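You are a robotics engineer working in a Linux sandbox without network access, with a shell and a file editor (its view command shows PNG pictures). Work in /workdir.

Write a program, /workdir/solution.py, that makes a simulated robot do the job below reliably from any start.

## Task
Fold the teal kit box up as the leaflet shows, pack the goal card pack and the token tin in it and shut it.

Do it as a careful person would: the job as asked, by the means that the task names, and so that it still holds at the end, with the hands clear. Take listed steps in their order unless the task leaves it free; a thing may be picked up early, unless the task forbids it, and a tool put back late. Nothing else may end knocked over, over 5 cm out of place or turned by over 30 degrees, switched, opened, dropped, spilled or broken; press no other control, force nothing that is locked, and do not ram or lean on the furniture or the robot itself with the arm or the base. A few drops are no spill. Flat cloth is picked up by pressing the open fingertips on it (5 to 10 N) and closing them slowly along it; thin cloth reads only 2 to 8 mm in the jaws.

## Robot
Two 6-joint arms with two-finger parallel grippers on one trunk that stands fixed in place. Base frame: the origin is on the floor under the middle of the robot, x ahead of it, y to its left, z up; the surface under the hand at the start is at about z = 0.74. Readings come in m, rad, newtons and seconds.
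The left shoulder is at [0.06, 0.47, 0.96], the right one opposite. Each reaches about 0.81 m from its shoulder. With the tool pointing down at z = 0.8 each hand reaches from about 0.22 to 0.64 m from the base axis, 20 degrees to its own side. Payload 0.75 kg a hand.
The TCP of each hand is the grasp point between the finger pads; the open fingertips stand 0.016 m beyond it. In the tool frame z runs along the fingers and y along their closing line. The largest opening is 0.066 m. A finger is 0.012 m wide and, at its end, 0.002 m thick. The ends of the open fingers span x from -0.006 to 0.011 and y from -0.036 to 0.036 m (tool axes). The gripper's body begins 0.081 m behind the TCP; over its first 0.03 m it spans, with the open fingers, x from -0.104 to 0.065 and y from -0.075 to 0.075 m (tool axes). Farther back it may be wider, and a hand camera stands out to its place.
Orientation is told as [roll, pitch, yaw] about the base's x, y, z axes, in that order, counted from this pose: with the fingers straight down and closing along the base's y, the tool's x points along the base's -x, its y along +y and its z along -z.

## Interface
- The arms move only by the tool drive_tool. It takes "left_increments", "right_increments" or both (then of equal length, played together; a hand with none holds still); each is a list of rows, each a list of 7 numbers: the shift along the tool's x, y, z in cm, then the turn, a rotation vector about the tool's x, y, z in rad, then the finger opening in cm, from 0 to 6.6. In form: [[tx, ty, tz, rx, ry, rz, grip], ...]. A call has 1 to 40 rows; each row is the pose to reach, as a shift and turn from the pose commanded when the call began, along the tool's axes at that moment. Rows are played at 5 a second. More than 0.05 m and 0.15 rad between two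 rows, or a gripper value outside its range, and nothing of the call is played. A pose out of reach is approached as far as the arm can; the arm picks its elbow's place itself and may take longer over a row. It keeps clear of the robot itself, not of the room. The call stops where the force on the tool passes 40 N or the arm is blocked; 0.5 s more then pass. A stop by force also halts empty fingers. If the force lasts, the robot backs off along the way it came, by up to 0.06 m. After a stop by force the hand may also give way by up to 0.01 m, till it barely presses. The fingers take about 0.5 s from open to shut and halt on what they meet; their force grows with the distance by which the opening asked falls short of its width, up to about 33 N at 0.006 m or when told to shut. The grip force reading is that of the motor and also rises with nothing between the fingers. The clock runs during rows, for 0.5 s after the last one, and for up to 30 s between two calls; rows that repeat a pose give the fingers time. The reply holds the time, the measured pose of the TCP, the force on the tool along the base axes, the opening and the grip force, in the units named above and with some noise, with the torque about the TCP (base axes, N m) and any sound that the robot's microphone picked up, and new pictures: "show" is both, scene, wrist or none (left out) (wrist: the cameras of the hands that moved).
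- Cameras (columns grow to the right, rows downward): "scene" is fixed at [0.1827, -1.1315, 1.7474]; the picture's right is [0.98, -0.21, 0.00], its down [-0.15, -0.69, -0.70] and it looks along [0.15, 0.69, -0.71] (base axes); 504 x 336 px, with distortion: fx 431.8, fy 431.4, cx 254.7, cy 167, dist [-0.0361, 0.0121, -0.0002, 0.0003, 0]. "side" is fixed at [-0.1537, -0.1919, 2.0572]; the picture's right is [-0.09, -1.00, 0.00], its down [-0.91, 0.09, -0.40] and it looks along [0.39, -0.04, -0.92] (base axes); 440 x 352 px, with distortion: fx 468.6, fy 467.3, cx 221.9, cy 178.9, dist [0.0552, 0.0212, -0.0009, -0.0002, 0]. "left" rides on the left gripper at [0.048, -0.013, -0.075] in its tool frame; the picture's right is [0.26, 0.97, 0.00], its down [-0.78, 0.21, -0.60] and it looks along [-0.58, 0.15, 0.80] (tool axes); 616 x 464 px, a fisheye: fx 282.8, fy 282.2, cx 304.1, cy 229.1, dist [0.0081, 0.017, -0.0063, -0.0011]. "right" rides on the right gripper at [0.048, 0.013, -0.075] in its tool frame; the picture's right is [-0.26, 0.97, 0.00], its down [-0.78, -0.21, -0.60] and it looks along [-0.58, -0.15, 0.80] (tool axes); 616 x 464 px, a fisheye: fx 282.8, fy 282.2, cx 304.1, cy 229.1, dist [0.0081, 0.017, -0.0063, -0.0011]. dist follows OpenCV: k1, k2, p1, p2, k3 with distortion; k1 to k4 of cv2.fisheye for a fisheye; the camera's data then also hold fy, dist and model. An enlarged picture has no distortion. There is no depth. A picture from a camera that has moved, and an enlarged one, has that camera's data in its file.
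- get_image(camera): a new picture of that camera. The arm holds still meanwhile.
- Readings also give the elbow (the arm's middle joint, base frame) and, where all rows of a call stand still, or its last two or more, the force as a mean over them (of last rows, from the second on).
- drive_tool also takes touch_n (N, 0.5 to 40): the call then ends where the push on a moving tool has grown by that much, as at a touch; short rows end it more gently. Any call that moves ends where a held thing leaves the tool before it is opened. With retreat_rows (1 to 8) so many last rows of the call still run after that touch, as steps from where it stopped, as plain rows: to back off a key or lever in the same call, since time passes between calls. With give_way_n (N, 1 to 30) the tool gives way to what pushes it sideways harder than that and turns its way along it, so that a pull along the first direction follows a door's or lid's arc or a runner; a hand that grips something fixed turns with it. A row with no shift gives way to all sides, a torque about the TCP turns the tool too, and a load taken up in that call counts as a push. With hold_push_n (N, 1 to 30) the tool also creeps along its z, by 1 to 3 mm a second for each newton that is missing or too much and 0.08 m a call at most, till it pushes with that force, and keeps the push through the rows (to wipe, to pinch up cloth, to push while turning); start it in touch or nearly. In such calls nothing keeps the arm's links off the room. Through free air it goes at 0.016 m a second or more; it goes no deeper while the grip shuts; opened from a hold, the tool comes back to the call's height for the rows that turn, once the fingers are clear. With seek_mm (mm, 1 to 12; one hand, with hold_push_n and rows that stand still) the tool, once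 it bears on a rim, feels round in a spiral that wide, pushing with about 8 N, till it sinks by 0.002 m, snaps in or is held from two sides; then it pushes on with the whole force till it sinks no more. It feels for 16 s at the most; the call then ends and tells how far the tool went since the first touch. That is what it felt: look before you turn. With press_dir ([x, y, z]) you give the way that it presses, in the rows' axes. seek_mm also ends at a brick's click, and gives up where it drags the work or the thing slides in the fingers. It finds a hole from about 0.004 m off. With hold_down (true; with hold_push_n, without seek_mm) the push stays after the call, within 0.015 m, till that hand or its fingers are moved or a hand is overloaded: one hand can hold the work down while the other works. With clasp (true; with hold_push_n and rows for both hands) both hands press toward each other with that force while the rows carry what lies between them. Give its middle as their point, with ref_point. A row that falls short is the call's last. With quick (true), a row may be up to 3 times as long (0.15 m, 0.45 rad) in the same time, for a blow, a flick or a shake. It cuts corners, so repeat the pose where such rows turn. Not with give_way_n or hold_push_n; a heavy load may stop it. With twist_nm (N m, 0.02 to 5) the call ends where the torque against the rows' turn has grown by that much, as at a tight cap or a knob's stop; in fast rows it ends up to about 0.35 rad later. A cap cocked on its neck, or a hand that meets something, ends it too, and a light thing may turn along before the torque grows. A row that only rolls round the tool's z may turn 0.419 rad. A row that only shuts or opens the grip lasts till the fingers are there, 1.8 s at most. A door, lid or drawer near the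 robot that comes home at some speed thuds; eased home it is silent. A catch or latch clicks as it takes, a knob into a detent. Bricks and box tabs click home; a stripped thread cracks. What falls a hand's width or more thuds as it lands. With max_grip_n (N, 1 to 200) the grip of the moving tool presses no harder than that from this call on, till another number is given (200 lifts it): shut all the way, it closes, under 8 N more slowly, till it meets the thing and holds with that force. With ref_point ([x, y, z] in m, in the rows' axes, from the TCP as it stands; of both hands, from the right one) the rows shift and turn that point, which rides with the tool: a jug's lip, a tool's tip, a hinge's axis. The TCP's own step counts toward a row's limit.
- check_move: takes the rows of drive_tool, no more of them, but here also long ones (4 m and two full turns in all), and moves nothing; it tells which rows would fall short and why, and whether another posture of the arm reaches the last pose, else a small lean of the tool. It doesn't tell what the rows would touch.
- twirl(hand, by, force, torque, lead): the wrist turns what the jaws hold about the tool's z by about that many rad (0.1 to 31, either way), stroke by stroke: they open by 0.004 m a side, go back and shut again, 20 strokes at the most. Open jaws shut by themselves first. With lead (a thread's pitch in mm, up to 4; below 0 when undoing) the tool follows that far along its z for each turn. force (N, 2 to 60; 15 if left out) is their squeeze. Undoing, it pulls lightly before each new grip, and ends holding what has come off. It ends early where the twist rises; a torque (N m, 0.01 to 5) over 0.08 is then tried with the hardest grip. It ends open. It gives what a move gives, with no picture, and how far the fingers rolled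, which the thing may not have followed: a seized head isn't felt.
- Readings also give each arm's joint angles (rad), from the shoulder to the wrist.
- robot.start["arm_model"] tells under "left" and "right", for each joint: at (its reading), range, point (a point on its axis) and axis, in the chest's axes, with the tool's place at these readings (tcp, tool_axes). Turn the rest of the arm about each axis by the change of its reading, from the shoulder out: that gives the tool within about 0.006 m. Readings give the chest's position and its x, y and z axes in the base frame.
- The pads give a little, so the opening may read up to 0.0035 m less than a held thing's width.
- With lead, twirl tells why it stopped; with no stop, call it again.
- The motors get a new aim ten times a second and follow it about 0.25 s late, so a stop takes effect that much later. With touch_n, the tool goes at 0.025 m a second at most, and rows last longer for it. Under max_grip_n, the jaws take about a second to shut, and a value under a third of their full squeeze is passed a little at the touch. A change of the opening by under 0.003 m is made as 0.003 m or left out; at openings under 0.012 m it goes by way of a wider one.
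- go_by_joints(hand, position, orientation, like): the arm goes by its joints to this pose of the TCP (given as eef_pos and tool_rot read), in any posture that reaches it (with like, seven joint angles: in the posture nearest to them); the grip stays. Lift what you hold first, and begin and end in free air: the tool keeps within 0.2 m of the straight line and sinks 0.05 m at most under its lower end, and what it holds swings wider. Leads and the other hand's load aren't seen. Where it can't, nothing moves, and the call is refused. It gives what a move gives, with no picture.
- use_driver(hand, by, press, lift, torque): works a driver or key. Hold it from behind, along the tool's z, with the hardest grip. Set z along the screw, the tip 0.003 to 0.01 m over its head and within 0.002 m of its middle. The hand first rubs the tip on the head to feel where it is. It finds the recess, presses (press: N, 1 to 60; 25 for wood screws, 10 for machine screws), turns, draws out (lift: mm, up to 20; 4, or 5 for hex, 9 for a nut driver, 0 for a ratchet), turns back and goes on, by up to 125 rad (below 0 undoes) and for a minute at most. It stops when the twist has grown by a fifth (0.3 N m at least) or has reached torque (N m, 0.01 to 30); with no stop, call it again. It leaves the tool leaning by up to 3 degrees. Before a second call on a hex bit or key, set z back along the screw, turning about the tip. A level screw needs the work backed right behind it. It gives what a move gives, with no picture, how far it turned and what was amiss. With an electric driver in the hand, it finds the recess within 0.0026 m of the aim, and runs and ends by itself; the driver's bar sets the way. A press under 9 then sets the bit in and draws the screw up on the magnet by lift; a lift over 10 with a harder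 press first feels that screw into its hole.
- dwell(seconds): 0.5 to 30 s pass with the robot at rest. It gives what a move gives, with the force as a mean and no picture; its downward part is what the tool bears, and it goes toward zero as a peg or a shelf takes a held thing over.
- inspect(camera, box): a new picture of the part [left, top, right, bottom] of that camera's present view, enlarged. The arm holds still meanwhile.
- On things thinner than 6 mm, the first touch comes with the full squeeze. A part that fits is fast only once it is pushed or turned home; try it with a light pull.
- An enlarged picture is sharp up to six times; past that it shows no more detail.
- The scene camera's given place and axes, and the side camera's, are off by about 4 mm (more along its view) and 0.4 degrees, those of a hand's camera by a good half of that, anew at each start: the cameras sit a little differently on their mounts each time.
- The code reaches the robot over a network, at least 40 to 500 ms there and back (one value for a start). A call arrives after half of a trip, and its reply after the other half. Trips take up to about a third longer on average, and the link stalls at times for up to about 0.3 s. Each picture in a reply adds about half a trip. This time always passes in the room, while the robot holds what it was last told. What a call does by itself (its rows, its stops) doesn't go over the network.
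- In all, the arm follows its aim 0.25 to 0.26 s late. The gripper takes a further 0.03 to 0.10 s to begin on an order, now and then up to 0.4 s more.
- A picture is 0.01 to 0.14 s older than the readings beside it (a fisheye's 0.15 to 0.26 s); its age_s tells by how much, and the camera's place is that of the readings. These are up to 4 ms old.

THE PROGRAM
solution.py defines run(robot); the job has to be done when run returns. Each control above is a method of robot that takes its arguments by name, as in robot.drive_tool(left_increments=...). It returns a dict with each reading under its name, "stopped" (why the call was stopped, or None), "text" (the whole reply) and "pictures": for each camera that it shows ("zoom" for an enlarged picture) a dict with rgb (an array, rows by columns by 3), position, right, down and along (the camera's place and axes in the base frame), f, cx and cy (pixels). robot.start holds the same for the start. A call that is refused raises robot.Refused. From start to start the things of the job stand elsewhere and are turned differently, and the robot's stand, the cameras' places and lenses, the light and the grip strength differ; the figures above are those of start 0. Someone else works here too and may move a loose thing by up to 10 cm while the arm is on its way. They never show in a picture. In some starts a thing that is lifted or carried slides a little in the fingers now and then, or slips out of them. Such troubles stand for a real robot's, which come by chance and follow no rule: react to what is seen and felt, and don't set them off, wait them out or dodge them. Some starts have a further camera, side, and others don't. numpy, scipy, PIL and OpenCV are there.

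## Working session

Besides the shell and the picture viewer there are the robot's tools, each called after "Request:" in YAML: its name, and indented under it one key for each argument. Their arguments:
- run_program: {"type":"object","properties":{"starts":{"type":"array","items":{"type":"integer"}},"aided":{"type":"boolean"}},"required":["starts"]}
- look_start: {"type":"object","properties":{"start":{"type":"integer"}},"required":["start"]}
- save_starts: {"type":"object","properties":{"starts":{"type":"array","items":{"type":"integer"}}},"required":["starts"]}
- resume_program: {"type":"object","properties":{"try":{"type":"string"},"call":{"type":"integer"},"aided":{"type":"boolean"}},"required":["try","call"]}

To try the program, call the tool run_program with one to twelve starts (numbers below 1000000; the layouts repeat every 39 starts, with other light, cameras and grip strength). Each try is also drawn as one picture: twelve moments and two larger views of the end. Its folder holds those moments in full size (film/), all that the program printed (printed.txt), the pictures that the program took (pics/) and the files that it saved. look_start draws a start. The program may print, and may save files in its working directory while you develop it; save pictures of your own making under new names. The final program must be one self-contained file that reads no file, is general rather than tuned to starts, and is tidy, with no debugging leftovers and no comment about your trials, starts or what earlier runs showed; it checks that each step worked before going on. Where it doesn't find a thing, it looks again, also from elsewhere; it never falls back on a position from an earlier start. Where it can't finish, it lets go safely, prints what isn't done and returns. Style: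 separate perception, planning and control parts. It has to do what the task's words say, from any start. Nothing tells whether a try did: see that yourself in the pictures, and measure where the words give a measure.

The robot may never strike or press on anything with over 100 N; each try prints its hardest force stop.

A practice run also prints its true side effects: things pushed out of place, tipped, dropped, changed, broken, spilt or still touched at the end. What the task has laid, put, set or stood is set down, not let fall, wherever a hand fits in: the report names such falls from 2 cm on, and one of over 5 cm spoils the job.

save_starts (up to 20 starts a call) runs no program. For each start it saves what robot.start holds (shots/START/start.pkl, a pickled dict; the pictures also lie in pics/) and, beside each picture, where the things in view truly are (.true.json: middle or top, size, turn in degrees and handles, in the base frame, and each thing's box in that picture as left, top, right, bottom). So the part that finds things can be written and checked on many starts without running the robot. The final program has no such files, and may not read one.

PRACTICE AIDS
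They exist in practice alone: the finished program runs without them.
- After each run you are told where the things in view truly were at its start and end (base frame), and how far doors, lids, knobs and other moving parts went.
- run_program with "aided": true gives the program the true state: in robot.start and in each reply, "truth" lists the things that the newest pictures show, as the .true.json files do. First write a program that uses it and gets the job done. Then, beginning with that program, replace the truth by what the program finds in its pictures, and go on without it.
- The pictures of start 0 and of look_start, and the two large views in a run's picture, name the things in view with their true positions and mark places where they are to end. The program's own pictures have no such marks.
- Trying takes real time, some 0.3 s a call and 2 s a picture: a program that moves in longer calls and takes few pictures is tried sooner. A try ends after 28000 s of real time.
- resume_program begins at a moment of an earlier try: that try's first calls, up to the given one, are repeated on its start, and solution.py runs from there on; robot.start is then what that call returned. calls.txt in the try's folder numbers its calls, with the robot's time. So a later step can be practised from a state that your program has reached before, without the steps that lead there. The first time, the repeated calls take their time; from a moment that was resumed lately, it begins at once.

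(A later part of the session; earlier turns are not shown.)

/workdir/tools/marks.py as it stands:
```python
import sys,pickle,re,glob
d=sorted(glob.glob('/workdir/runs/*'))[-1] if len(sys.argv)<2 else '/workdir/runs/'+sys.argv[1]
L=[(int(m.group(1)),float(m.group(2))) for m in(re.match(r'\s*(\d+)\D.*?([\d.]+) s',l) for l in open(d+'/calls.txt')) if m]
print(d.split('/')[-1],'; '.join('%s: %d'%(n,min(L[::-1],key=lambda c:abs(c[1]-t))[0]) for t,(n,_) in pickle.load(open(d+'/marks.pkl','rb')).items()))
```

```bash
cd /workdir; cat src/33_stages.py src/34_planner.py
```

```text
class Stage(namedtuple("Stage", "name step supports goals peak clicks", defaults=(None, 0))):
    """A fold: its moves, the points of the box that need table under them, and (least, aim, most) for hinges.

    The first of the goals is the hinge that the step bends up to the peak angle, if it has one.
    Some folds are also heard to click home.
    """

    def act(self, hands, more=0):
        return self.step(hands) if self.peak is None else self.step(hands, peak=min(self.peak + more, 185))

    def expected(self, box):
        return box.folded({hinge: aim for hinge, (_, aim, _) in self.goals.items()}).settled()

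    def done(self, box):
        return all(least <= box[hinge] <= most for hinge, (least, _, most) in self.goals.items())


def reach_in(hands):
    """Stands for packing when the box's place is chosen: either hand can reach the whole floor."""
    for u in (-40, 30):
        hands.approach(**{hand: Way((u, 0, 8), attitude(), TIP, OPEN) for hand in HANDS})


def make_stages():
    """The folds in the leaflet's order. Creases of the lid can only be bent while the back wall lies flat."""
    floor, tipped = [(84, 80), (-84, 80)], [(0, 165), (80, 120), (-80, 120)]
    stages = [Stage("crease the lid", crease_lid, [(-55, 115), (0, 150)], {"lid": (17, 24, 45)}, 72)]
    stages += [Stage(f"raise the {name} side", partial(fold_side, s=s), tipped, {name + " side": (74, 82, 98)}, 158)
               for s, name in SIDE_NAME.items()]
    for f, goal, peak in ((1, (82, 88, 105), 165), (-1, (70, 81, 95), 155)):
        stages += [Stage(f"turn in the {name} {END_NAME[f]} ear", partial(fold_ear, s=s, f=f), [(40, 105), (-40, 105)],
                         {f"{name} {END_NAME[f]} ear": goal}, peak) for s, name in SIDE_NAME.items()]
    stages += [
        Stage("crease the inner wall", crease_inner_wall, tipped, {"inner wall": (35, 54, 130)}),
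        Stage("lock the front wall", lock_front, tipped,
              {"front wall": (80, 89, 98), "wall top": (55, 88, 110), "inner wall": (70, 92, 125)}, clicks=2)]
    stages += [Stage(f"turn in the {SIDE_NAME[s]} wing", partial(fold_wing, s=s), [(80, 235), (-80, 235)],
                     {SIDE_NAME[s] + " wing": (85, 91, 115)}, 172) for s in (-1, 1)]
    return stages + [
        Stage("turn in the flap", fold_flap, [(70, 250), (-70, 250)], {"flap": (48, 60, 80)}, 113),
        Stage("raise the back wall", raise_back_wall, floor, {"back wall": (28, 43, 95)}),
        Stage("pack the box", reach_in, floor, {}),
        Stage("shut the lid", shut_lid, floor, {"back wall": (82, 88, 98), "lid": (85, 94, 105)})]


STAGES = make_stages()


# ======================================================================================
# Planning: the hands' moves for shifting things
# ======================================================================================

GRIP_FORCE = 10.0
DRAG_WEIGHT = 11.0
HOVER = 75.0

Hold = namedtuple("Hold", "hand way grips")
Hold.__doc__ = "How a hand takes something, in that thing's own frame: between the fingers, or pressing on it."


def fingertip(pitch):
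    return TIP if pitch == 0 else HEEL if pitch > 0 else TOE


def pinches_on_side(s):
    """Ways to pinch a side; that also sets it upright."""
    return [[Hold(hand, Way(vec(s * FLOOR_U, 0, 18), attitude(heading, pitch), TIP, 56), True)]
            for hand in HANDS for heading in (-90, 90) for pitch in (-20, 0, 20)]


def holds_on_box(box):
    """Ways to take the box: one hand pinches a side that stands, or else both press on the ends of flat walls."""
    def pressing(hand, v, postures):
        return [Hold(hand, Way(vec(u, v, 2), attitude(*angles), fingertip(angles[1]), SHUT), False)
                for u in (-72, 72) for angles in postures]

    holds = [hold for s, name in SIDE_NAME.items() if box[name + " side"] > 58 for hold in pinches_on_side(s)]
    return holds or list(product(pressing(LEFT, 93, [(-90, 22, 0), (-90, 35, 0), (0, 0, -15), (0, -15, -15), (0, 20, -15)]),
                                 pressing(RIGHT, -93, [(90, 22, 0), (90, 35, 0), (0, 0, 20), (0, -15, 20), (0, 20, 20)])))


def holds_on_top(thing):
    """Ways to press both fingertips on a thing's top."""
    return [Hold(hand, Way((thing.base + THING_HEIGHT - 1) * UP, attitude(heading, pitch), HEEL, 30), False)
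            for hand in HANDS for heading in ([0] if thing.round else range(0, 180, 30)) for pitch in (15, 35, 50)]


def grips_on(thing):
    """Ways to take a thing between the fingers."""
    return [Hold(hand, Way((thing.base + 5 + 0.06 * abs(pitch)) * UP, attitude(90, pitch), (3, 0, 15), OPEN), True)
            for hand in HANDS for pitch in (-15, 0, 15, 28)]


def hover(hold):
    return hold.way._replace(at=hold.way.at + HOVER * UP - (*(HOVER / 2 * hold.way.axes[:2, 2]), 0), grip=OPEN)


def between_places(first, last, step=10.0):
    count = int(max(length(last[:2] - first[:2]), 1.5 * abs(last[2] - first[2])) / step) + 2
    return np.linspace(first, last, count)


def ridden(work, hold, place, **changes):
    """The waypoint that takes the held work to a place."""
    moved = work.moved(place)
    return Way(work.to_own(moved.to_base(hold.way.at)), work.axes.T @ moved.axes @ hold.way.axes, **changes)


def dragging(work, hold, place, weight):
    """The force with which a hand that presses on the work takes it toward a place."""
    return (not hold.grips) * weight * (capped(ridden(work, hold, place).at - hold.way.at, 10) / 30 - UP)


def slide(hands, holds, place, weight):
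    """Press on the work with a weight, and slide it over the table to a place."""
    work = hands.work
    holds = {hold.hand: hold for hold in holds}
    pushes = {hand: dragging(work, hold, place, weight) for hand, hold in holds.items()}
    ends = {hand: ridden(work, hold, place, force=pushes[hand]) for hand, hold in holds.items()}
    hands.move(**{hand: [Way(grip=hold.way.grip), Way(hold.way.at + 50 * UP, hold.way.axes), *press_on(hold.way.at, weight)]
                  for hand, hold in holds.items()})
    hands.move(**{hand: [ridden(work, hold, p, force=pushes[hand]) for p in between_places(work.place, place)] + [Way()]
                  for hand, hold in holds.items()})
    for _ in range(3):
        if max(length((ends[hand].at - hands.tip(hand))[:2]) for hand in holds) > 4:
            pushes = {hand: pushes[hand] + capped(hands.missing(hand) * (1, 1, 0), 1.5) for hand in holds}
            hands.move(**{hand: [Way(force=pushes[hand], rows=2)] for hand in holds})
    hands.move(**{hand: [Way(force=-weight * UP), *lift_off(ends[hand].at, HOVER)] for hand in holds})


def tow(hands, hold, place):
    """Pinch a side of the box and draw the box to a place."""
    work, hand, at = hands.work, hold.hand, hold.way.at
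    end, back = ridden(work, hold, place), -hold.way.axes[:, 2]
    hands.go(hand, Way(at + 50 * back, hold.way.axes, grip=hold.way.grip), Way(at + 30 * back, rows=2), Way(at, step=8), Way())
    hands.go(hand, Way(grip=SHUT, rows=5), max_grip_n=2 * GRIP_FORCE)
    ways = [ridden(work, hold, p) for p in between_places(work.place, place)]
    hands.go(hand, *[way._replace(at=way.at + 3 * UP) for way in ways], Way(), end, Way(grip=hold.way.grip, rows=5),
             Way(end.at - 40 * end.axes[:, 2], step=10), Way(end.at + HOVER * UP), max_grip_n=200)


def transfer(hands, hold, route, base):
    """Grip the work, carry it along a route of (x, y, yaw, height) and set it down on a surface at height base."""
    work, hand, at = hands.work, hold.hand, hold.way.at

    def carried_to(place, height, step, slack=0):
        way = ridden(work, hold, place, step=step)
        return way._replace(at=way.at + (height - work.base) * UP + slack)

    hands.go(hand, Way(at + 50 * UP, hold.way.axes), Way(at + 24 * UP, step=12, rows=3), Way(rows=2))
    hands.go(hand, Way(at + 0.8 * (hands.aim(hand) - hands.tip(hand)), step=6), Way(rows=2))
    hands.go(hand, Way(grip=SHUT, rows=6), max_grip_n=GRIP_FORCE)
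    if abs(hands.width(hand) + 1.5 - 2 * work.half[0]) > 5:
        hands.go(hand, Way(grip=OPEN, rows=3), Way(at + HOVER * UP, step=12), max_grip_n=200)
        raise Trouble(f"the fingers missed the {work.name}")
    hands.holding = hand
    place = route[-1, :3]
    slack = hands.tip(hand) - at
    hands.go(hand, *[carried_to(row[:3], row[3], 14) for row in route], carried_to(place, route[-1, 3] - 6, 2), Way(rows=2))
    slack = work.axes.T @ work.moved(place).axes @ slack + 0.8 * (hands.aim(hand) - hands.tip(hand))
    hands.go(hand, carried_to(place, base + 8, 8, slack), carried_to(place, base - 2, 2, slack), Way(rows=2))
    hands.holding = None
    hands.go(hand, Way(grip=min(2 * work.half[0] + 9, OPEN), rows=4), carried_to(place, base + 25, 5, slack),
             carried_to(place, base + HOVER, 14), max_grip_n=200)
# ======================================================================================
# Planning: where on the table each step can be done
# ======================================================================================

PLACES = np.array(list(product(np.arange(250, 461, 14), np.arange(-200, 181, 14), np.arange(-42, 43, 6))), float)
SPOTS = np.array(list(product(np.arange(260, 641, 20), np.arange(-440, 321, 20), np.arange(0, 360, 30))), float)
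HOPELESS = -12.0
LEAD = vec(5, 5, 0.8)       # mm by which a command leads the hand for each newton that it exerts


class Rehearsal(Mover):
    """Records the poses of a step without a robot."""

    def __init__(self, work):
        super().__init__()
        self.work, self.poses = work, {hand: [] for hand in HANDS}

    def play(self, paths, **_):
        for hand, path in paths.items():
            self.poses[hand] += path
            self.pose[hand] = path[-1]

    def approach(self, **ways):
        self.play({hand: [self.goal(self.pose[hand], way)] for hand, way in ways.items()})

    def tip(self, hand):
        return self.aim(hand)

    def width(self, hand):
        return self.pose[hand].grip

    def missing(self, _):
        return np.zeros(3)


def thinned(rows, cell):
    """The indices of one row for each occupied cell."""
    return np.unique(np.round(rows / cell), axis=0, return_index=True)[1]


def hand_points(pose):
    ribs = [np.linspace(finger[:4], finger[4:], 4).reshape(-1, 3) for finger in fingers(pose.grip)]
    return np.vstack([*ribs, GRIPPER_BODY]) @ pose.axes.T + pose.tcp


def reach_margin(hand, tcp, axes):
    """How far poses are from the arm's limits, at 3 mm for a degree."""
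    joints = inverse(hand, tcp, axes) / DEG
    low, high = vec(-170, -100, 22, -168, 13, -168), vec(170, 67, 160, 168, 122, 168)
    return 3 * np.minimum(joints - low, high - joints).min(-1)


def carried(points, places):
    """Points that ride with the work, for each of its places (x, y, yaw)."""
    moved = points @ about(2, -places[:, 2]) + np.c_[places[:, :2], np.zeros(len(places))][:, None]
    return moved.astype(np.float32)


class Walls:
    """The box as an obstacle: its panels from some height up."""

    def __init__(self, box, lowest=8):
        points = np.vstack([box.points(), box.outline()])
        self.tree = cKDTree(points[points[:, 2] > TABLE + lowest])

    def distance(self, points):
        return np.minimum(self.tree.query(points, distance_upper_bound=50)[0], 50)


class Demand:
    """What moves ask of the work's place: reach for the arms, free room, and table under some of its points."""

    def __init__(self, step, work, supports=((0, 0),), solid=True):
        rehearsal = Rehearsal(work.moved((0, 0, 0)))
        step(rehearsal)
        self.poses, cloud, commanded = {}, [rehearsal.work.outline()] if solid else [], []
        for hand, poses in rehearsal.poses.items():
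            if poses:
                tcp, axes = np.array([pose.tcp for pose in poses]), np.array([pose.axes for pose in poses])
                keep = thinned(np.c_[tcp, 200 * axes[..., 2], 100 * axes[..., 0]], 30)
                self.poses[hand] = tcp[keep], axes[keep]
                cloud += [hand_points(pose) for pose in poses]
                commanded += [hand_points(pose) + LEAD * pose.force for pose in poses]
        self.cloud, commanded = (points[thinned(points, 16 if solid else 1)] for points in map(np.vstack, (cloud, commanded)))
        self.commanded = commanded[commanded[:, 2] < TABLE + 130]
        self.low = self.cloud[self.cloud[:, 2] < TABLE + 45]
        self.supports = np.array([(*point, TABLE) for point in supports], float)

    @classmethod
    def of_hold(cls, hold, work, force=FREE):
        def step(hands):
            hands.approach(**{hold.hand: hover(hold)})
            hands.approach(**{hold.hand: hold.way._replace(force=force)})
        return cls(step, work, solid=False)

    def margins(self, places, room, obstacles=()):
        """The least room to spare at each place."""
        turns = about(2, places[:, 2])[:, None]
        margins = np.min([reach_margin(hand, carried(tcp, places), turns @ axes).min(1)
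                          for hand, (tcp, axes) in self.poses.items()], 0)
        margins = np.minimum(margins, room.support(carried(self.supports, places)).min(1))
        for clearance, points in ((body_clearance, self.commanded), (room.clearance, self.cloud)):
            good = margins > HOPELESS
            margins[good] = np.minimum(margins[good], clearance(carried(points, places[good])).min(1))
        return self.among(margins, places, obstacles)

    def among(self, margins, places, obstacles):
        margins = margins.copy()
        for obstacle in obstacles:
            good = margins > HOPELESS
            points, spare = (self.cloud, 2) if isinstance(obstacle, Walls) else (self.low, 6)
            margins[good] = np.minimum(margins[good], obstacle.distance(carried(points, places[good])).min(1) - spare)
        return margins


def alike(thing, place):
    """All places at which the thing lies just the same."""
    return np.array([place + (0, 0, turn) for turn in range(0, 360, 30 if thing.round else 180)])


def toward(first, last):
    """The last place, with its yaw counted the short way from the first."""
    return vec(*last[:2], first[2] + wrap(last[2] - first[2]))


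Shift = namedtuple("Shift", "margin thing hold place base")
Shift.__doc__ = "A planned shift: the thing (turned as the hold needs it), and the place and height where it ends."


class Planner:
    """Chooses places for the box, and ways to get it and the other things where they are needed."""

    def __init__(self, room):
        self.room, self.demands, self.maps = room, {}, {}
        box = Box()
        for stage in STAGES:
            self.demands[stage.name] = Demand(stage.act, box, stage.supports)
            self.maps[stage.name] = self.demands[stage.name].margins(PLACES, room)
            box = stage.expected(box)

    def margins(self, stage, things):
        return self.demands[stage.name].among(self.maps[stage.name], PLACES, things)

    def margin(self, stage, place, things):
        return self.demands[stage.name].margins(place[None], self.room, things)[0]

    def suits(self, stage, place, things):
        """Whether the box can stay where it is."""
        margin = self.margin(stage, place, things)
        return margin >= 4 or margin >= self.margins(stage, things).max() - 8

    def station(self, stages, box, things):
        """A place that suits the first stage and as many as possible of those after it, with a free way to it."""
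        score = self.margins(stages[0], things)
        wanted = min(14, score.max() - 3)
        for stage in stages[1:]:
            both = np.minimum(score, self.margins(stage, things))
            if both.max() < wanted:
                break
            score = both
        score = np.minimum(score, 26) - 0.02 * length(PLACES[:, :2] - box.place[:2]) - 0.08 * np.abs(PLACES[:, 2])
        outline = box.moved((0, 0, 0)).outline()[::3]

        def way_there(i):
            swept = carried(outline, between_places(box.place, PLACES[i], 20)[1:])
            return min(self.room.clearance(swept).min(), *[thing.distance(swept).min() - 6 for thing in things], 0)

        return PLACES[max(np.argsort(-score)[:80], key=lambda i: score[i] + way_there(i))]

    def in_the_way(self, stages, box, things):
        """The thing that lies on the box or leaves too little room for one of the stages, if any."""
        for thing in things:
            if thing.distance(box.points()).min() < 2:
                return thing
        for stage in stages:
            free = self.maps[stage.name].max()
            if things and self.margins(stage, things).max() < min(free - 6, 3):
                return min(things, key=lambda thing: self.margins(stage, [thing]).max())
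        return None

    def box_holds(self, options, box, place, things):
        """The best of some sets of holds for sliding the box to a place."""
        path, walls = between_places(box.place, place, 30), Walls(box.moved((0, 0, 0)))

        def margin(hold):
            demand = Demand.of_hold(hold, box, dragging(box, hold, place, DRAG_WEIGHT))
            from_walls = 25 if hold.grips else 5 * (walls.distance(demand.cloud).min() - 2)
            return min(demand.margins(path, self.room, things).min(), from_walls, 25) - 0.1 * tilt(hold)

        margins = {id(hold): margin(hold) for hold in {id(hold): hold for holds in options for hold in holds}.values()}
        return max(options, key=lambda holds: sum(min(margins[id(hold)], 15) for hold in holds)
                   + 3 * min(margins[id(hold)] for hold in holds))

    def parking(self, stages, box, thing):
        """For each spot, how well a thing there keeps out of the way of the stages."""
        clouds = [box.outline(), box.points()]
        for i, stage in enumerate(stages):
            if not self.suits(stage, box.place, []):
                box = box.moved(self.station(stages[i:], box, []))
            clouds.append(carried(self.demands[stage.name].low, box.place[None])[0])
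        tree = cKDTree(np.vstack(clouds)[:, :2])
        rims = carried(thing.rim(count=12), SPOTS)[..., :2]
        return np.minimum(tree.query(rims)[0].min(1), tree.query(SPOTS[:, :2])[0] - min(thing.half)) / 2 - 4

    def shift(self, thing, values, box, others):
        """The best way to get a thing to a spot, given the value of each spot."""
        obstacles = [Walls(box), *others]
        flat = thing.moved((0, 0, 0), 0)
        values = np.minimum(np.minimum(values, 14), self.lying(flat, SPOTS, box, others))
        spots, values = SPOTS[values > HOPELESS], values[values > HOPELESS]
        options = []
        for hold in grips_on(thing) + holds_on_top(thing) * (thing.base == 0):
            demand, starts = Demand.of_hold(hold, thing), alike(thing, thing.place)
            at_starts = demand.margins(starts, self.room, obstacles)
            if at_starts.max() > HOPELESS:
                at_spots = np.minimum(values, demand.margins(spots, self.room, obstacles))
                for start, at_start in zip(starts, at_starts):
                    turns = np.abs(wrap(spots[:, 2] - start[2]))
                    scores = np.minimum(at_spots, min(at_start, 20)) - 0.015 * length(spots[:, :2] - start[:2]) \
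                        - 0.03 * turns - 99 * (turns > (100 if hold.grips else 65))
                    options += [(scores[i], hold, demand, start, toward(start, spots[i])) for i in np.argsort(-scores)[:6]]
        best = None
        for score, hold, demand, start, place in sorted(options, key=lambda option: -option[0])[:300]:
            if best and best.margin >= score:
                break
            path = between_places(start, place, 25)
            on_the_way = demand.margins(path, self.room, obstacles * (not hold.grips)).min()
            if not hold.grips:
                lying = self.lying(flat, path, box, others)
                on_the_way = min(on_the_way, 5 * (lying.min() - min(lying[0], 0)) + 20)
            if not best or min(score, on_the_way) > best.margin:
                best = Shift(min(score, on_the_way), thing.moved(start), hold, place, 0.0)
        return best

    def lying(self, thing, places, box, others):
        """The room that a thing would have round it on the table."""
        rims = carried(thing.moved((0, 0, 0)).outline()[48::3], places)
        return np.min([self.room.clearance(rims), self.room.support(rims) - 10,
                       *[obstacle.distance(rims) - 14 for obstacle in (Walls(box, 0), *others)]], 0).min(1)

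    def packings(self, thing, target, box, others):
        """Holds that can set a thing down at its target in the box: margin, hold and place."""
        obstacles, inside = [Walls(box), *others], thing.moved(target, CARD)
        places = alike(thing, target)
        for hold, inside_hold in zip(grips_on(thing), grips_on(inside)):
            demand = Demand.of_hold(inside_hold, inside)
            margins = demand.margins(places, self.room)
            margins = np.minimum(margins, 4 * demand.among(np.full(len(places), 50.0), places, obstacles))
            yield from ((margin, hold, place) for margin, place in zip(margins, places) if margin > 0)

    def packing(self, thing, target, box, others):
        """The best way to pack a thing from where it lies."""
        best, starts = None, alike(thing, thing.place)
        for margin, hold, place in self.packings(thing, target, box, others):
            demand = Demand.of_hold(hold, thing)
            for start, at_start in zip(starts, demand.margins(starts, self.room, [Walls(box), *others])):
                end = toward(start, place)
                score = min(margin, at_start, 20) - 0.02 * abs(end[2] - start[2]) - 0.04 * tilt(hold)
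                if not best or score > best.margin:
                    score = min(score, demand.margins(self.route(start, end, box, others)[:, :3], self.room).min() + 6)
                if not best or score > best.margin:
                    best = Shift(score, thing.moved(start), hold, end, CARD)
        return best

    def staging(self, thing, target, box, others):
        """For each spot, how well a thing could be packed from there."""
        values, flat = np.full(len(SPOTS), -99.0), thing.moved((0, 0, 0), 0)
        best = {}
        for margin, hold, _ in self.packings(flat, target, box, others):
            best[id(hold)] = max(margin, best.get(id(hold), (0,))[0]), hold
        for margin, hold in best.values():
            margins = Demand.of_hold(hold, flat).margins(SPOTS, self.room, [Walls(box), *others])
            values = np.maximum(values, np.minimum(margins - 8, margin))
        values = values.reshape(-1, 12)
        return np.max([np.roll(values, k, 1) for k in range(0, 12, 1 if thing.round else 6)], 0).ravel()

    @staticmethod
    def route(start, end, box, others):
        """Rows of (x, y, yaw, height) that keep a carried thing low, and clear of the lid and all else."""
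        corners = [start, end]
        u, v, _ = box.to_own((*start[:2], TABLE))
        if v > 30 and u > FLOOR_U and length(end[:2] - box.place[:2]) < FLOOR_U:
            corners.insert(1, vec(*box.to_base((150, 10, 0))[:2], (start[2] + end[2]) / 2))
        places = np.vstack([between_places(a, b, 14) for a, b in zip(corners, corners[1:])])
        points = np.vstack([box.points(), box.outline(), *[other.outline() for other in others]])
        points = points[points[:, 2] < TABLE + 50]
        near = length(places[:, None, :2] - points[:, :2]) < 78
        return np.c_[places, 11 + np.where(near, points[:, 2] - TABLE, 0).max(1)]


def tilt(hold):
    return np.arccos(-hold.way.axes[2, 2]) / DEG
```

```bash
cd /workdir; cat src/36_views.py src/50_control.py src/60_job.py; cat tools/debug.py
```

```text
GROUND = Box()

# Shifts from the left hand's lookout, and its heading, pitch and roll, for the pictures that calibrate it.
SURVEY = [((-10, 10, -85), (0, 0, -50)), ((-20, 0, -105), (30, 10, -25)), ((-10, 20, -75), (-15, -20, 0)),
          ((10, 40, -85), (-70, -5, 0)), ((0, 20, -75), (-90, 45, 0)), ((0, 20, -45), (-125, 15, 0)),
          ((-40, 0, -105), (-20, 25, 0)), ((0, 0, 0), (0, 0, 0))]


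def lookouts(box, shift=(0, 0, 0), angles=(0, 0, 0)):
    """Waypoints in the base frame from which the hands' cameras see the box; the right mirrors the left."""
    x, z = np.clip(box.place[0], 290, 400), max(215, box.outline()[:, 2].max() - TABLE + 55)
    nearest, ways = SHOULDER[LEFT][1] - np.sqrt(585 ** 2 - z ** 2 - (x - SHOULDER[LEFT][0]) ** 2), {}
    for hand, s, aside in ((LEFT, 1, 150), (RIGHT, -1, 110)):
        at = vec(x, max(s * box.place[1] + aside, nearest), z) + shift
        ways[hand] = Way(at * (1, s, 1), attitude(*vec(*angles) * (s, 1, s)), TIP, OPEN, FREE)
    return ways


def nodding(box, pitch, outward=0):
    """The lookouts, with the hands pitched about their wrists."""
    return lookouts(box, (216 * sin(pitch), outward, 0), (0, pitch, 0))


def aside(box, hand, work):
    """Where an idle hand waits, in the frame of the work."""
    way = lookouts(box)[hand]
    at = GROUND.to_base((310, 320 * np.sign(way.at[1]), way.at[2]))
    return way._replace(at=work.to_own(at), axes=work.axes.T @ way.axes)


# ======================================================================================
# Control
# ======================================================================================

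STIFFNESS = 1300 * np.array([43, 265, 227, 10.4, 37, 10.4])    # N mm per rad
SAG = np.array([0, 0.04, 0.032, 0.12, 0.15, 0]) / 1000         # rad per mm of the hand's lever
READING_SIGNS = {LEFT: np.ones(6), RIGHT: vec(-1, 1, 1, -1, 1, -1)}
FRICTION = np.array([0.0017, 0.002, 0.0075, 0.003, 0.003, 0.003])
MOST_ROWS = 40


def point_jacobian(hand, joints, point):
    """How a point of the tool moves with each joint."""
    tcp, axes, pivots, directions = forward(hand, joints)
    return np.cross(directions, tcp + axes @ point - pivots).T


class Arm:
    """Turns true poses into commands that allow for the soft, rubbing joints."""

    def __init__(self, calibration):
        self.hand, self.calibration = calibration.hand, calibration
        self.command = self.joints = self.anchor = self.sliding = None

    def restart(self, tcp, axes):
        self.command = Pose(tcp, axes, OPEN, np.zeros(3), TIP)
        self.joints = self.anchor = inverse(self.hand, tcp, axes)
        self.sliding = np.zeros(6)

    def resting(self, tcp, axes):
        """The command under which the arm stays at a pose that is read."""
        joints = inverse(self.hand, tcp, axes)
        return Pose(*forward(self.hand, joints - SAG * self.lever(joints))[:2], OPEN, np.zeros(3), np.zeros(3))

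    def lever(self, joints):
        """The lever of the hand's weight about each joint."""
        return -point_jacobian(self.hand, joints, vec(0, 0, -120))[2]

    def joints_at(self, pose):
        joints = self.calibration.readings(pose.tcp, pose.axes)
        if (np.abs(joints - JOINT_RANGE.mean(1)) > np.ptp(JOINT_RANGE, axis=1) / 2 - 0.01).any() \
                or length(self.calibration.tool(joints)[0] - pose.tcp) > 1:
            raise Trouble(f"a pose is out of the {self.hand} arm's reach")
        return joints

    def arch(self, goal):
        """Joint angles on the way to a pose; the shoulder keeps the hand up till it is nearly there."""
        path = np.linspace(self.joints, self.joints_at(goal), 41)
        tcps = np.array([forward(self.hand, joints)[0] for joints in path])
        first, last, shares = tcps[0, 2], tcps[-1, 2], np.linspace(0, 1, len(path))
        heights = first + (last - first) * shares ** 4 if first > last else last + (first - last) * (1 - shares) ** 4
        path[:, 1] -= np.maximum(heights - tcps[:, 2], 0) / length((tcps - SHOULDER[self.hand])[:, :2])
        return path

    def commands(self, path):
        """The poses to command, beginning with the last one, so that the hand goes through the true ones."""
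        commands = [self.command]
        for pose in path:
            self.joints = joints = self.joints_at(pose)
            moved = np.abs(joints - self.anchor) > 0.002
            self.sliding = np.where(moved, np.sign(joints - self.anchor), self.sliding)
            self.anchor = np.where(moved, joints, self.anchor)
            lever = self.lever(joints)
            friction = FRICTION + vec(0, 2.8e-5 * abs(lever[1]), 0, 0, 0, 0)
            load = pose.force @ point_jacobian(self.hand, joints, pose.point) / STIFFNESS
            tcp, axes = forward(self.hand, joints - SAG * lever + friction * self.sliding + load)[:2]
            commands.append(pose._replace(tcp=tcp, axes=axes, point=np.zeros(3)))
        self.command = commands[-1]
        return commands


def increment(first, pose):
    """A row of drive_tool."""
    row = *((pose.tcp - first.tcp) @ first.axes / 10), *rotation_vector(first.axes.T @ pose.axes), pose.grip / 10
    return [float(value) for value in row[:6]] + [float(np.clip(row[6], 0, OPEN / 10))]


def row_size(first, second):
    """A step's size as a share of the longest row."""
    return max(length(second.tcp - first.tcp) / 48, length(rotation_vector(first.axes.T @ second.axes)) / 0.145)


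class Hands(Mover):
    """Plays moves on the robot."""

    def __init__(self, robot, calibrations):
        super().__init__()
        self.robot, self.reply, self.holding, self.unsure = robot, robot.start, None, False
        self.arms = {hand: Arm(calibrations[hand]) for hand in HANDS}

    def reset(self, hand):
        """Go by joints to where the hand is, so that the robot's command is known."""
        tcp, axes = tool_pose(self.reply, hand)
        joints, arm = inverse(hand, tcp, axes), self.arms[hand]
        self.reply = self.robot.go_by_joints(
            hand=hand, position=(tcp / 1000).tolist(), like=np.insert(joints * READING_SIGNS[hand], 2, 0).tolist(),
            orientation=Rotation.from_matrix(axes @ TOOL_DOWN).as_euler("xyz").tolist())
        arm.restart(tcp, axes)
        self.pose[hand] = Pose(*arm.calibration.tool(joints), self.width(hand), np.zeros(3), TIP)

    def nudge(self, shifts, **options):
        """Shift hands by (base frame vector, opening), from wherever the robot has them."""
        count = int(max(length(shift) for shift, _ in shifts.values()) / 8) + 3
        rows = {hand + "_increments": [[*(shift @ tool_pose(self.reply, hand)[1] * share / 10).tolist(), 0, 0, 0, grip / 10]
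                                       for share in np.linspace(0, 1, count)] for hand, (shift, grip) in shifts.items()}
        self.reply = self.robot.drive_tool(**rows, **options)

    def back_off(self):
        """After a move that went wrong: set down what is held, let go, and get the hands up into free air."""
        self.reply = self.robot.dwell(seconds=0.5)
        if self.holding and self.width(self.holding) > 40:
            height = tool_pose(self.reply, self.holding)[0][2] - TABLE
            self.nudge({self.holding: (-height * UP, SHUT)}, touch_n=8)
        self.holding = None
        grips = {hand: float(min(self.width(hand) + 12, OPEN)) for hand in HANDS}
        self.nudge({hand: (8 * UP, grips[hand]) for hand in HANDS}, max_grip_n=200)
        for back, up in ((35, 10), (10, 70)):
            low = [hand for hand in HANDS if tool_pose(self.reply, hand)[0][2] < TABLE + 150]
            if low:
                self.nudge({hand: (up * UP - back * tool_pose(self.reply, hand)[1][:, 2], grips[hand]) for hand in low})
        for _ in range(ATTEMPTS):
            try:
                for hand in HANDS:
                    self.reset(hand)
                return
            except self.robot.Refused:
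                self.nudge({LEFT: (vec(10, 40, 25), grips[LEFT]), RIGHT: (vec(10, -40, 25), grips[RIGHT])})
        raise Trouble("the arms are stuck")

    def recalibrated(self):
        for hand, arm in self.arms.items():
            tcp, axes = arm.calibration.tool(arm.joints)
            self.pose[hand] = self.pose[hand]._replace(tcp=tcp, axes=axes)

    def play(self, paths, **options):
        count = max(map(len, paths.values()))
        for hand, path in paths.items():
            path += path[-1:] * (count - len(path))
            for pose in path:
                self.arms[hand].joints_at(pose)
        commands = {hand: self.arms[hand].commands(path) for hand, path in paths.items()}
        self.pose.update({hand: path[-1] for hand, path in paths.items()})
        self.send_all(commands, **options)

    def send_all(self, commands, **options):
        while commands:
            commands = self.send(commands, options)

    def send(self, commands, options):
        """Make one call; the first commands are those that the robot has. Returns what is left to send."""
        steps = [list(zip(poses, poses[1:])) for poses in commands.values()]
        parts = [1 + int(max(row_size(*step) for step in together)) for together in zip(*steps)]
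        commands = {hand: poses[:1] + [self.between(a, b, (k + 1) / n) for a, b, n in zip(poses, poses[1:], parts)
                                       for k in range(n)] for hand, poses in commands.items()}
        rows = {hand + "_increments": [increment(poses[0], pose) for pose in poses[1:MOST_ROWS + 1]]
                for hand, poses in commands.items()}
        last = sum(parts) <= MOST_ROWS
        try:
            self.reply = self.robot.drive_tool(**rows, **{k: v for k, v in options.items() if last or k != "show"})
        except self.robot.Refused as refusal:
            raise Stopped(str(refusal)) from refusal
        self.clicks += str(self.reply.get("heard")).count("click")
        stop = self.reply["stopped"] or ""
        if "left the tool" in stop and not self.holding:
            # A panel has come away from the fingers, as it may; the robot now holds both hands where they are.
            row = min(int(re.search(r"row (\d+)", stop)[1]), sum(parts))
            self.unsure = True
            self.send_all({hand: [arm.resting(*tool_pose(self.reply, hand)),
                                  commands[hand][row] if hand in commands else arm.command]
                           for hand, arm in self.arms.items()})
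            return {hand: poses[row:] for hand, poses in commands.items() if poses[row + 1:]}
        if stop or "out of reach" in self.reply["text"]:
            raise Stopped(stop or "the robot could not follow a move")
        return {} if last else {hand: poses[MOST_ROWS:] for hand, poses in commands.items()}

    def travel(self, rest=0, **ways):
        """Go through free air by the joints, staying high on the way; options of drive_tool may come along."""
        options = {key: ways.pop(key) for key in list(ways) if key not in HANDS}
        goals = {hand: self.goal(self.pose[hand], way) for hand, way in ways.items()}
        arches = {hand: self.arms[hand].arch(goal) for hand, goal in goals.items()}
        sizes = []
        for hand, arch in arches.items():
            poses = [self.arms[hand].calibration.tool(joints) for joints in arch]
            sizes.append([max(length(b - a) / 28, length(rotation_vector(axes_a.T @ axes_b)) / 0.115, 1e-4)
                          for (a, axes_a), (b, axes_b) in zip(poses, poses[1:])])
        covered = np.r_[0, np.cumsum(np.max(sizes, 0))]
        count = int(covered[-1]) + 1
        marks = covered[-1] * np.r_[np.arange(1, count) / count, 1 - 0.3 / count, np.ones(1 + rest)]
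        self.play({hand: [Pose(*self.arms[hand].calibration.tool(joints), *goals[hand][2:])
                          for joints in np.transpose([np.interp(marks, covered, joint) for joint in arch.T])]
                   for hand, arch in arches.items()}, **options)

    def approach(self, **ways):
        self.travel(**ways)

    def width(self, hand):
        return 1000 * self.reply[hand + "_width"]

    def tip(self, hand):
        """Where the hand's working point has got to, in the box frame."""
        tcp, axes = self.arms[hand].calibration.tool(inverse(hand, *tool_pose(self.reply, hand)))
        return self.work.to_own(tcp + axes @ self.pose[hand].point)

    def missing(self, hand):
        """The force that would bring the working point to its aim, in box axes."""
        jacobian = point_jacobian(hand, self.arms[hand].joints, self.pose[hand].point)
        compliance = jacobian / STIFFNESS @ jacobian.T + 0.3 * np.eye(3)
        return np.linalg.solve(compliance, self.work.axes @ (self.aim(hand) - self.tip(hand))) @ self.work.axes


# ======================================================================================
# The job
# ======================================================================================

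PACKED_AT = {PACK.name: 27.0, TIN.name: -38.0}


class Job:
    """Keeps what is known of the scene and works through the stages, looking after each."""

    def __init__(self, robot):
        self.calibrations = {hand: Calibration(hand, robot.start) for hand in HANDS}
        self.hands = Hands(robot, self.calibrations)
        self.box, self.room, self.planner = Box((330, -20, 0)), None, None
        self.things = {thing.name: thing for thing in (PACK, TIN)}
        self.finished = 0

    # ---- looking

    def photograph(self, ways):
        self.hands.work = GROUND
        self.hands.travel(rest=2, show="wrist", **ways)
        return [(hand, self.hands.reply["pictures"][hand]) for hand in ways]

    def views(self, pictures):
        return [View(picture, self.calibrations[hand]) for hand, picture in pictures]

    def survey(self):
        """Find the blank, calibrate the arms on it, and find the room and the things."""
        for hand in HANDS:
            self.hands.reset(hand)
        for _ in range(ATTEMPTS):
            pictures = self.photograph(lookouts(self.box))
            self.box, _ = locate_box(self.views(pictures), Box((340, 0, 0)), 240, 90)
            for shift, angles in SURVEY:
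                pictures += self.photograph(lookouts(self.box, shift, angles))
            self.box, agreement = calibrate(pictures, self.calibrations, self.box)
            self.hands.recalibrated()
            if agreement > 0.75:
                break
        else:
            raise Trouble("the flat box isn't seen clearly")
        for hand, calibration in self.calibrations.items():
            calibration.wood = wood_colour(self.views(pair for pair in pictures if pair[0] == hand), self.box)
        views = self.views(pictures)
        self.room = find_room(views, self.box)
        self.planner = Planner(self.room)
        self.find_things(views)

    def look(self, guess, loose=()):
        """Measure the box again, and the things as far as they are in view."""
        views = self.views(self.photograph(nodding(guess, -9)) + self.photograph(nodding(guess, 9)))
        self.box = track_box(views, guess, loose).box
        for name, thing in self.things.items():
            self.things[name] = find_thing(views, thing, self.box, self.room) or thing

    def find_things(self, views, names=(PACK.name, TIN.name)):
        """Find things, if need be from more and more places."""
        viewpoints = [(-22, 0), (-22, 110), (-9, 220), (12, 60), (12, 170), (-35, 50)]
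        for name in names:
            while not (found := find_thing(views, self.things[name], self.box, self.room)):
                if not viewpoints:
                    raise Trouble(f"the {name} isn't found")
                views = views[-2:] + self.views(self.photograph(nodding(self.box, *viewpoints.pop(0))))
            self.things[name] = found

    # ---- acting

    def attempt(self, action):
        """Run an action; if it goes wrong, get the hands clear. Tells whether it ran through."""
        try:
            action()
            return True
        except Trouble as trouble:
            print(f"Trying again: {trouble}")
            self.hands.back_off()
            return False

    def go_above(self, work, holds):
        self.hands.work = work
        ways = {hand: aside(self.box, hand, work) for hand in HANDS}
        self.hands.travel(rest=2, **{**ways, **{hold.hand: hover(hold) for hold in holds}})

    def loose_things(self):
        return [thing for thing in self.things.values() if not self.packed(thing)]

    def others(self, thing):
        return [other for other in self.things.values() if other.name != thing.name]

    def packed(self, thing):
        u, v = np.abs(self.box.to_own(thing.outline())).max(0)[:2]
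        return self.box["inner wall"] > 60 and u < 73 and v < 58

    def slide_box(self, place, options=None):
        holds = self.planner.box_holds(options or holds_on_box(self.box), self.box, place, self.loose_things())

        def action():
            self.go_above(self.box, holds)
            if holds[0].grips:
                tow(self.hands, holds[0], place)
            else:
                slide(self.hands, holds, place, DRAG_WEIGHT)

        self.look(self.box.moved(place) if self.attempt(action) else self.box)

    def shift_thing(self, shift):
        """Carry out a planned shift, after a close look at the thing from above."""
        thing, hold = shift.thing, shift.hold

        def action():
            self.go_above(thing, [hold])
            picture = self.hands.robot.get_image(camera=hold.hand)["pictures"][hold.hand]
            seen = find_thing(self.views([(hold.hand, picture)]), thing, self.box, self.room, 30)
            if not seen or length(seen.place[:2] - thing.place[:2]) > 20:
                raise Trouble(f"the {thing.name} has moved")
            turn = 0 if thing.round else wrap(seen.place[2] - thing.place[2], 180)
            self.hands.work = seen = seen.moved((*seen.place[:2], thing.place[2] + turn))
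            if hold.grips:
                route = self.planner.route(seen.place, shift.place, self.box, self.others(thing))
                transfer(self.hands, hold, route, shift.base)
            else:
                slide(self.hands, [hold], shift.place, DRAG_WEIGHT)

        self.attempt(action)
        views = self.views(self.photograph(nodding(self.box, -9)) + self.photograph(nodding(self.box, 9)))
        self.box = track_box(views, self.box).box
        self.find_things(views, [thing.name])

    def make_room(self, stages):
        """Shift things and the box till the first of the stages can be done."""
        for _ in range(2 * ATTEMPTS):
            things = self.loose_things()
            if self.planner.suits(stages[0], self.box.place, things):
                return
            thing = self.planner.in_the_way(stages, self.box, things)
            shift = thing and self.planner.shift(thing, self.planner.parking(stages, self.box, thing), self.box, self.others(thing))
            if shift and length(shift.place[:2] - thing.place[:2]) > 15:
                self.shift_thing(shift)
            else:
                self.slide_box(self.planner.station(stages, self.box, things))
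        raise Trouble(f"there is no room to {stages[0].name}")

    def square_sides(self):
        """Set the sides upright: where they lean out, their ears stick up and block the inner wall."""
        for s in SIDE_NAME:
            self.slide_box(self.box.place.copy(), pinches_on_side(s))

    def fold(self, stages):
        stage, more, clicks = stages[0], 0, self.hands.clicks
        for tries in range(1, ATTEMPTS + 1):
            self.make_room(stages)
            if stage.step is lock_front and not self.box.rolled():
                self.square_sides()
            self.hands.work = self.box
            ran = self.attempt(lambda: stage.act(self.hands, more))
            self.look(stage.expected(self.box), stage.goals)
            if stage.done(self.box) and (self.hands.clicks >= clicks + stage.clicks or tries >= 3):
                return
            hinge, (_, aim, _) = next(iter(stage.goals.items()))
            more += ran * np.clip((aim - self.box[hinge]) / 0.7, 0, 20) * (self.box[hinge] > aim / 2)
        raise Trouble(f"could not {stage.name}")

    def pack(self, stages):
        for _ in range(4 * ATTEMPTS):
            if not self.loose_things():
                return
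            self.make_room(stages)
            thing = self.loose_things()[0]
            target = vec(*self.box.to_base((PACKED_AT[thing.name], 0, 0))[:2], self.box.place[2])
            scene = target, self.box, self.others(thing)
            shift = self.planner.packing(thing, *scene)
            if not shift or shift.margin < 0:
                shift = self.planner.shift(thing, self.planner.staging(thing, *scene), *scene[1:])
            if not shift:
                break
            self.shift_thing(shift)
        raise Trouble("could not pack the box")

    def work(self):
        if not self.planner:
            self.survey()
        while self.finished < len(STAGES):
            stages = STAGES[self.finished:]
            (self.fold if stages[0].goals else self.pack)(stages)
            self.finished += 1


def run(robot):
    job = Job(robot)
    try:
        job.work()
        print("The box is folded, packed and shut.")
    except (Trouble, robot.Refused) as trouble:
        print(f"Giving up: {trouble}. Not done: {', '.join(stage.name for stage in STAGES[job.finished:])}.")
exec(open('/workdir/tools/lib.py').read())
import copy,traceback,types
OPT=dict(truth_angles=False,stop=99,verbose=(),resume=None,first=None)
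SHORT={'front wall':'fw','wall top':'wt','inner wall':'iw','back wall':'bw','lid':'lid','flap':'flap','far side':'Fs','near side':'Ns','far front ear':'Ffe','near front ear':'Nfe','far back ear':'Fbe','near back ear':'Nbe','far wing':'Fw','near wing':'Nw'}
def tname(h): return 'teal kit box '+h.replace('far','right').replace('near','left').replace('wing','lid wing').replace('flap','lid flap')
I=lambda a: ' '.join('%d'%round(x) for x in a)
class Spy:
    def __init__(s,r): s.r=r; s.start=r.start; s.Refused=r.Refused; s.T={}; s.age={}; s.n=0; s.t=r.start['t']; s.note(r.start)
    def note(s,r):
        s.t=r.get('t',s.t)
        for t in r.get('truth',[]): s.T[t['name']]=t; s.age[t['name']]=s.t
        for l in r.get('text','').split('\n'):
            if 'out of reach' in l: print('   !',s.t,l[:170])
        odd=[k for k in r if not k.startswith(('left','right','chest')) and k not in('stopped','text','t','pictures','truth','heard','arm_model','taken','stops so far')]
        if odd and s.n: print('   keys',s.t,[(k[:60],str(r[k])[:60]) for k in odd])
        if r.get('heard'): print('   heard',s.t,str(r['heard'])[:80])
        return r
    def __getattr__(s,k):
        def f(**a): s.n+=1; return s.note(getattr(s.r,k)(**a))
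        return f
    def angle(s,h,fresh=3): n=tname(h); return s.T[n]['now'] if n in s.T and s.t-s.age[n]<fresh else None
    def angles(s,hs,fresh=3): return ' '.join('%s=%s'%(SHORT[h],'?' if s.angle(h,fresh) is None else round(s.angle(h,fresh))) for h in hs)
    def box(s): b=s.T.get('teal kit box'); return '(%s z%d t%d)'%(I(place_of(b)),b['centre'][2]*1000-741,b['tilt']) if b else ''
_photograph,_look,_fold,_slide_box,_shift,_survey,_play,_track,_pack=Job.photograph,Job.look,Job.fold,Job.slide_box,Job.shift_thing,Job.survey,Hands.play,track_box,Job.pack
LOG=[]; PICS=[]
def photograph(s,ways): P=_photograph(s,ways); PICS.extend(P); return P
def track_box(views,guess,loose=(),*a,**k):
    R=JOB.hands.robot; true={h:R.angle(h,6) for h in HINGES}
    LOG.append(dict(t=R.t,pics=PICS[-len(views):],guess=guess.state.copy(),loose=list(loose),true=true,T=copy.deepcopy(R.T),before=JOB.box.state.copy())); del PICS[:-8]
    fit=_track(views,guess,loose,*a,**k); b=fit.box
    bad=['%s=%d/%d'%(SHORT[h],b[h],true[h]) if true[h] is not None else '%s=%d'%(SHORT[h],b[h]) for h in HINGES if h in loose or (true[h] is not None and abs(true[h]-b[h])>6)]
    print('  %.0f see (%s) moved (%s) true%s'%(R.t,I(b.place),I(b.place-guess.place),R.box()),*bad,'n%d'%fit.matched.sum())
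    if OPT['truth_angles']:
        b=b.folded({h:guess[h] if a is None else a for h,a in true.items()}); fit=fit_box(views,b,np.r_[20,20,8,np.full(len(HINGES),.3)],(6,4,3,2))
    return fit
def mark(s,name):
    R=s.hands.robot; st=dict(box=s.box.state.copy(),room=tuple(s.room),things={n:(t.place,t.base) for n,t in s.things.items()},finished=s.finished,
        cal={h:vars(c) for h,c in s.calibrations.items()},arms={h:{k:tuple(v) if k=='command' else v for k,v in vars(a).items() if k!='calibration'} for h,a in s.hands.arms.items()},pose={h:tuple(p) for h,p in s.hands.pose.items()},extra={k:getattr(s,k) for k in getattr(s,'KEEP',())})
    MARKS[round(R.t,2)]=(name,copy.deepcopy(st)); save()
def save(): pickle.dump(MARKS,open('marks.pkl','wb')); pickle.dump((LOG,{h:vars(c) for h,c in JOB.calibrations.items()}),open('looks.pkl','wb'))
def restore(s,st):
    s.box=Box(st['box']); s.room=Room(*st['room']); s.finished=st['finished']; s.planner=Planner(s.room); vars(s).update(st['extra'])
    for n,(p,b) in st['things'].items(): s.things[n]=s.things[n].moved(p,b)
    for h in HANDS: vars(s.calibrations[h]).update(st['cal'][h]); vars(s.hands.arms[h]).update(st['arms'][h]); s.hands.pose[h]=Pose(*st['pose'][h]); a=s.hands.arms[h]; a.command=Pose(*a.command[:2],OPEN,np.zeros(3),TIP)
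class Enough(Exception): pass
def staged(f):
    def g(s,stages):
        mark(s,'%d %s'%(s.finished,stages[0].name))
        if s.finished>=OPT['stop']: raise Enough
        print('%d %s'%(s.finished,stages[0].name)); f(s,stages)
    return g
_act=Stage.act
def act(s,hands,more=0):
    if isinstance(hands,Hands): mark(JOB,'%d act'%JOB.finished); print('  act m%d more %d'%(JOB.planner.margin(s,JOB.box.place,JOB.loose_things()),more)); hands.verbose=list(dict.fromkeys(list(s.goals)+OPT.get('watch',[]))) if JOB.finished in OPT['verbose'] else None
    try: return _act(s,hands,more)
    finally: hands.verbose=None
def play(s,paths,**o):
    v=getattr(s,'verbose',None)
    try: _play(s,paths,**o)
    finally:
        if v:
            R=s.robot; R.get_image(camera=OPT.get('camera',RIGHT)); b=R.T.get('teal kit box')
            print('    %.1f'%R.t,*['%s(%s)e(%s)f(%s)w%d'%(h[0],I(s.aim(h)),I(s.tip(h)-s.aim(h)),I(s.pose[h].force@s.work.axes),s.width(h))+OPT.get('forces',0)*(' F(%s)g%d'%(I(vec(*s.reply[h+'_force'])@s.work.axes),s.reply[h+'_finger_force'])) for h in paths],R.angles(v,.1),R.box())
def slide_box(s,place,*a): print('  slide to (%s)'%I(place)); _slide_box(s,place,*a)
def loud(f,key):
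    def g(hands,*a,**k):
        hands.verbose=OPT.get('watch',['lid']) if key in OPT['verbose'] and isinstance(hands,Hands) else None
        try: return f(hands,*a,**k)
        finally: hands.verbose=None
    return g
slide,transfer,tow=loud(slide,'slide'),loud(transfer,'transfer'),loud(tow,'tow')
def shift_thing(s,x):
    mark(s,'%d shift'%s.finished); print('  %s %s %s p%d (%s)>(%s) m%d'%(x.thing.name,x.hold.hand,'grip' if x.hold.grips else 'press',tilt(x.hold),I(x.thing.place),I(x.place),x.margin)); _shift(s,x)
    t=s.things[x.thing.name]; T=s.hands.robot.T.get(t.name); print('   now (%s) own (%s)'%(I(t.place),I(s.box.to_own(t.origin))),'true (%s) z%d'%(I(place_of(T)),T['centre'][2]*1000-749) if T else '')
def survey(s): _survey(s); print('%.0f room'%s.hands.robot.t,I(s.room),'box',I(s.box.place),s.hands.robot.box(),*['(%s)'%I(t.place) for t in s.things.values()])
Job.photograph,Job.fold,Job.pack,Job.slide_box,Job.shift_thing,Job.survey,Hands.play,Stage.act=photograph,staged(_fold),staged(_pack),slide_box,shift_thing,survey,play,act
def debug(robot,**opt):
    global JOB,MARKS
    OPT.update(opt); sys.stdout=open('out.txt','w',buffering=1); R=Spy(robot); MARKS={}; t0=time.time()
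    if R.t>1:
        M=pickle.load(open('/workdir/runs/%s/marks.pkl'%OPT['resume'],'rb')); k=min(M,key=lambda t:abs(t-R.t)); assert abs(k-R.t)<.6,(k,R.t)
        R.start=dict(R.start,pictures=start(0)['pictures']); JOB=Job(R); restore(JOB,M[k][1]); MARKS={t:v for t,v in M.items() if t<=k}
    else: JOB=Job(R)
    try: (OPT['first'] or Job.work)(JOB); print('DONE')
    except Enough: pass
    except Exception as e: print('EXC',repr(e)[:300],[(f.name,f.lineno) for f in traceback.extract_tb(e.__traceback__)][1:])
    save(); print('t %.0f wall %.0f cpu %.0f calls %d'%(R.t,time.time()-t0,time.process_time(),R.n))
```

```bash
cd /workdir; python3 tools/marks.py 068_start2 | tr '\n' ';' | cut -c1-900; echo; cat runs/068_start2/out.txt | cut -c1-170 | tail -32; cat tools/last.sh tools/brief.sh; cat src/12_hand.py
```

```text
068_start2 0 crease the lid: 11; 0 act: 20; 1 raise the far side: 27; 1 act: 36; 2 raise the near side: 56; 2 act: 62; 3 turn in the far back ear: 82; 3 act: 88; 4 turn in the near back ear: 106; 4 act: 112; 5 act: 130; 6 turn in the near front ear: 147; 6 act: 153; 6 act: 176; 7 crease the inner wall: 192; 7 act: 198; 8 lock the front wall: 207; 8 act: 225; 9 turn in the near wing: 256; 9 act: 262; 9 act: 278; 9 act: 294; 9 act: 310;

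7 crease the inner wall
  slide to (334 24 0)
  562 see (334 25 1) moved (0 1 1) true(333 24 1 z1 t0) n813
  act m27 more 0
  596 see (335 30 1) moved (1 5 1) true(334 28 2 z1 t0) iw=53/53 n817
8 lock the front wall
  slide to (404 38 -18)
  621 see (402 39 -18) moved (-2 1 0) true(401 37 -17 z1 t0) n838
  slide to (402 38 -18)
  645 see (402 40 -18) moved (0 2 0) true(401 39 -17 z1 t0) n825
  slide to (402 40 -18)
  669 see (400 41 -17) moved (-3 1 0) true(398 40 -17 z1 t0) n855
  act m24 more 0
   heard 727.8 click, click
  742 see (407 40 -18) moved (7 -1 -1) true(406 40 -18 z1 t0) fw=89/89 wt=95/79 iw=91/99 n765
9 turn in the near wing
  slide to (362 -74 -12)
  768 see (363 -74 -12) moved (1 0 0) true(363 -74 -11 z1 t0) n691
  act m26 more 0
Trying again: the box is lifting the hand that holds it down
  806 see (352 -82 -12) moved (-11 -7 -1) true(351 -82 -12 z1 t0) Nw=0/0 n724
  act m19 more 0
Trying again: the box is lifting the hand that holds it down
  844 see (349 -82 -13) moved (-3 0 0) true(348 -82 -12 z1 t0) Nw=-1/1 n663
  act m19 more 0
Trying again: the box is lifting the hand that holds it down
  883 see (343 -81 -14) moved (-5 1 -1) true(343 -81 -13 z0 t0) Nw=-1/1 n666
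  act m20 more 0
Trying again: the box is lifting the hand that holds it down
  919 see (346 -90 -10) moved (3 -8 4) true(346 -91 -10 z1 t0) Nw=-1/1 n695
EXC Trouble('could not turn in the near wing') [('work', 184), ('g', 50), ('fold', 161)]
t 919 wall 894 cpu 37 calls 325
#!/bin/bash
d=$(ls -d /workdir/runs/* | tail -1); cat $d/out.txt; tail -5 $d/printed.txt
#!/bin/bash
# brief.sh RUNNO : compact logs
for d in /workdir/runs/$1_*; do echo "== $(basename $d)"; grep -v "^    [0-9]\|keys\|heard" $d/out.txt | sed -E 's/ moved / d/; s/ true\(.* (z[0-9-]+ t[0-9]+)\)/ \1/; s/ z[01] t0//; s/ see \(([^)]*)\)//; s/  slide to / >/; s/  act / /; s/ more 0//; s/^([0-9]+) [a-z].*/\n#\1/; s/stopped in row [0-9]+ //; s/ \(the readings.*//' | tr -d '\r' | awk 'BEGIN{ORS=""} /^$/{print "\n"; next} {print $0} END{print "\n"}' | sed -E 's/ +/ /g' | cut -c1-${2:-420}; done
OPEN = 66.0


def frustum(first, second):
    """Corners of two rectangles (x0, x1, y0, y1, z) in tool axes."""
    return np.array([(x, y, z) for x0, x1, y0, y1, z in (first, second) for x in (x0, x1) for y in (y0, y1)], float)


FINGER = frustum((-3, 9, 0, 2, 16), (-26, 30, 6, 25, -48))
GRIPPER_BODY = np.vstack([
    frustum((-15, 21, -75, 75, -74), (-15, 21, -75, 75, -98)),
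    frustum((43, 65, -24, 24, -70), (20, 65, -24, 24, -92)),
    frustum((-110, -95, -25, 25, -97), (-110, -40, -25, 25, -137)),
    frustum((-33, 33, -33, 33, -150), (-33, 33, -33, 33, -220))])


def fingers(opening):
    """Corner points of the two fingers in tool axes."""
    return [(FINGER + vec(0, opening / 2, 0)) * (1, s, 1) for s in (1, -1)]
```

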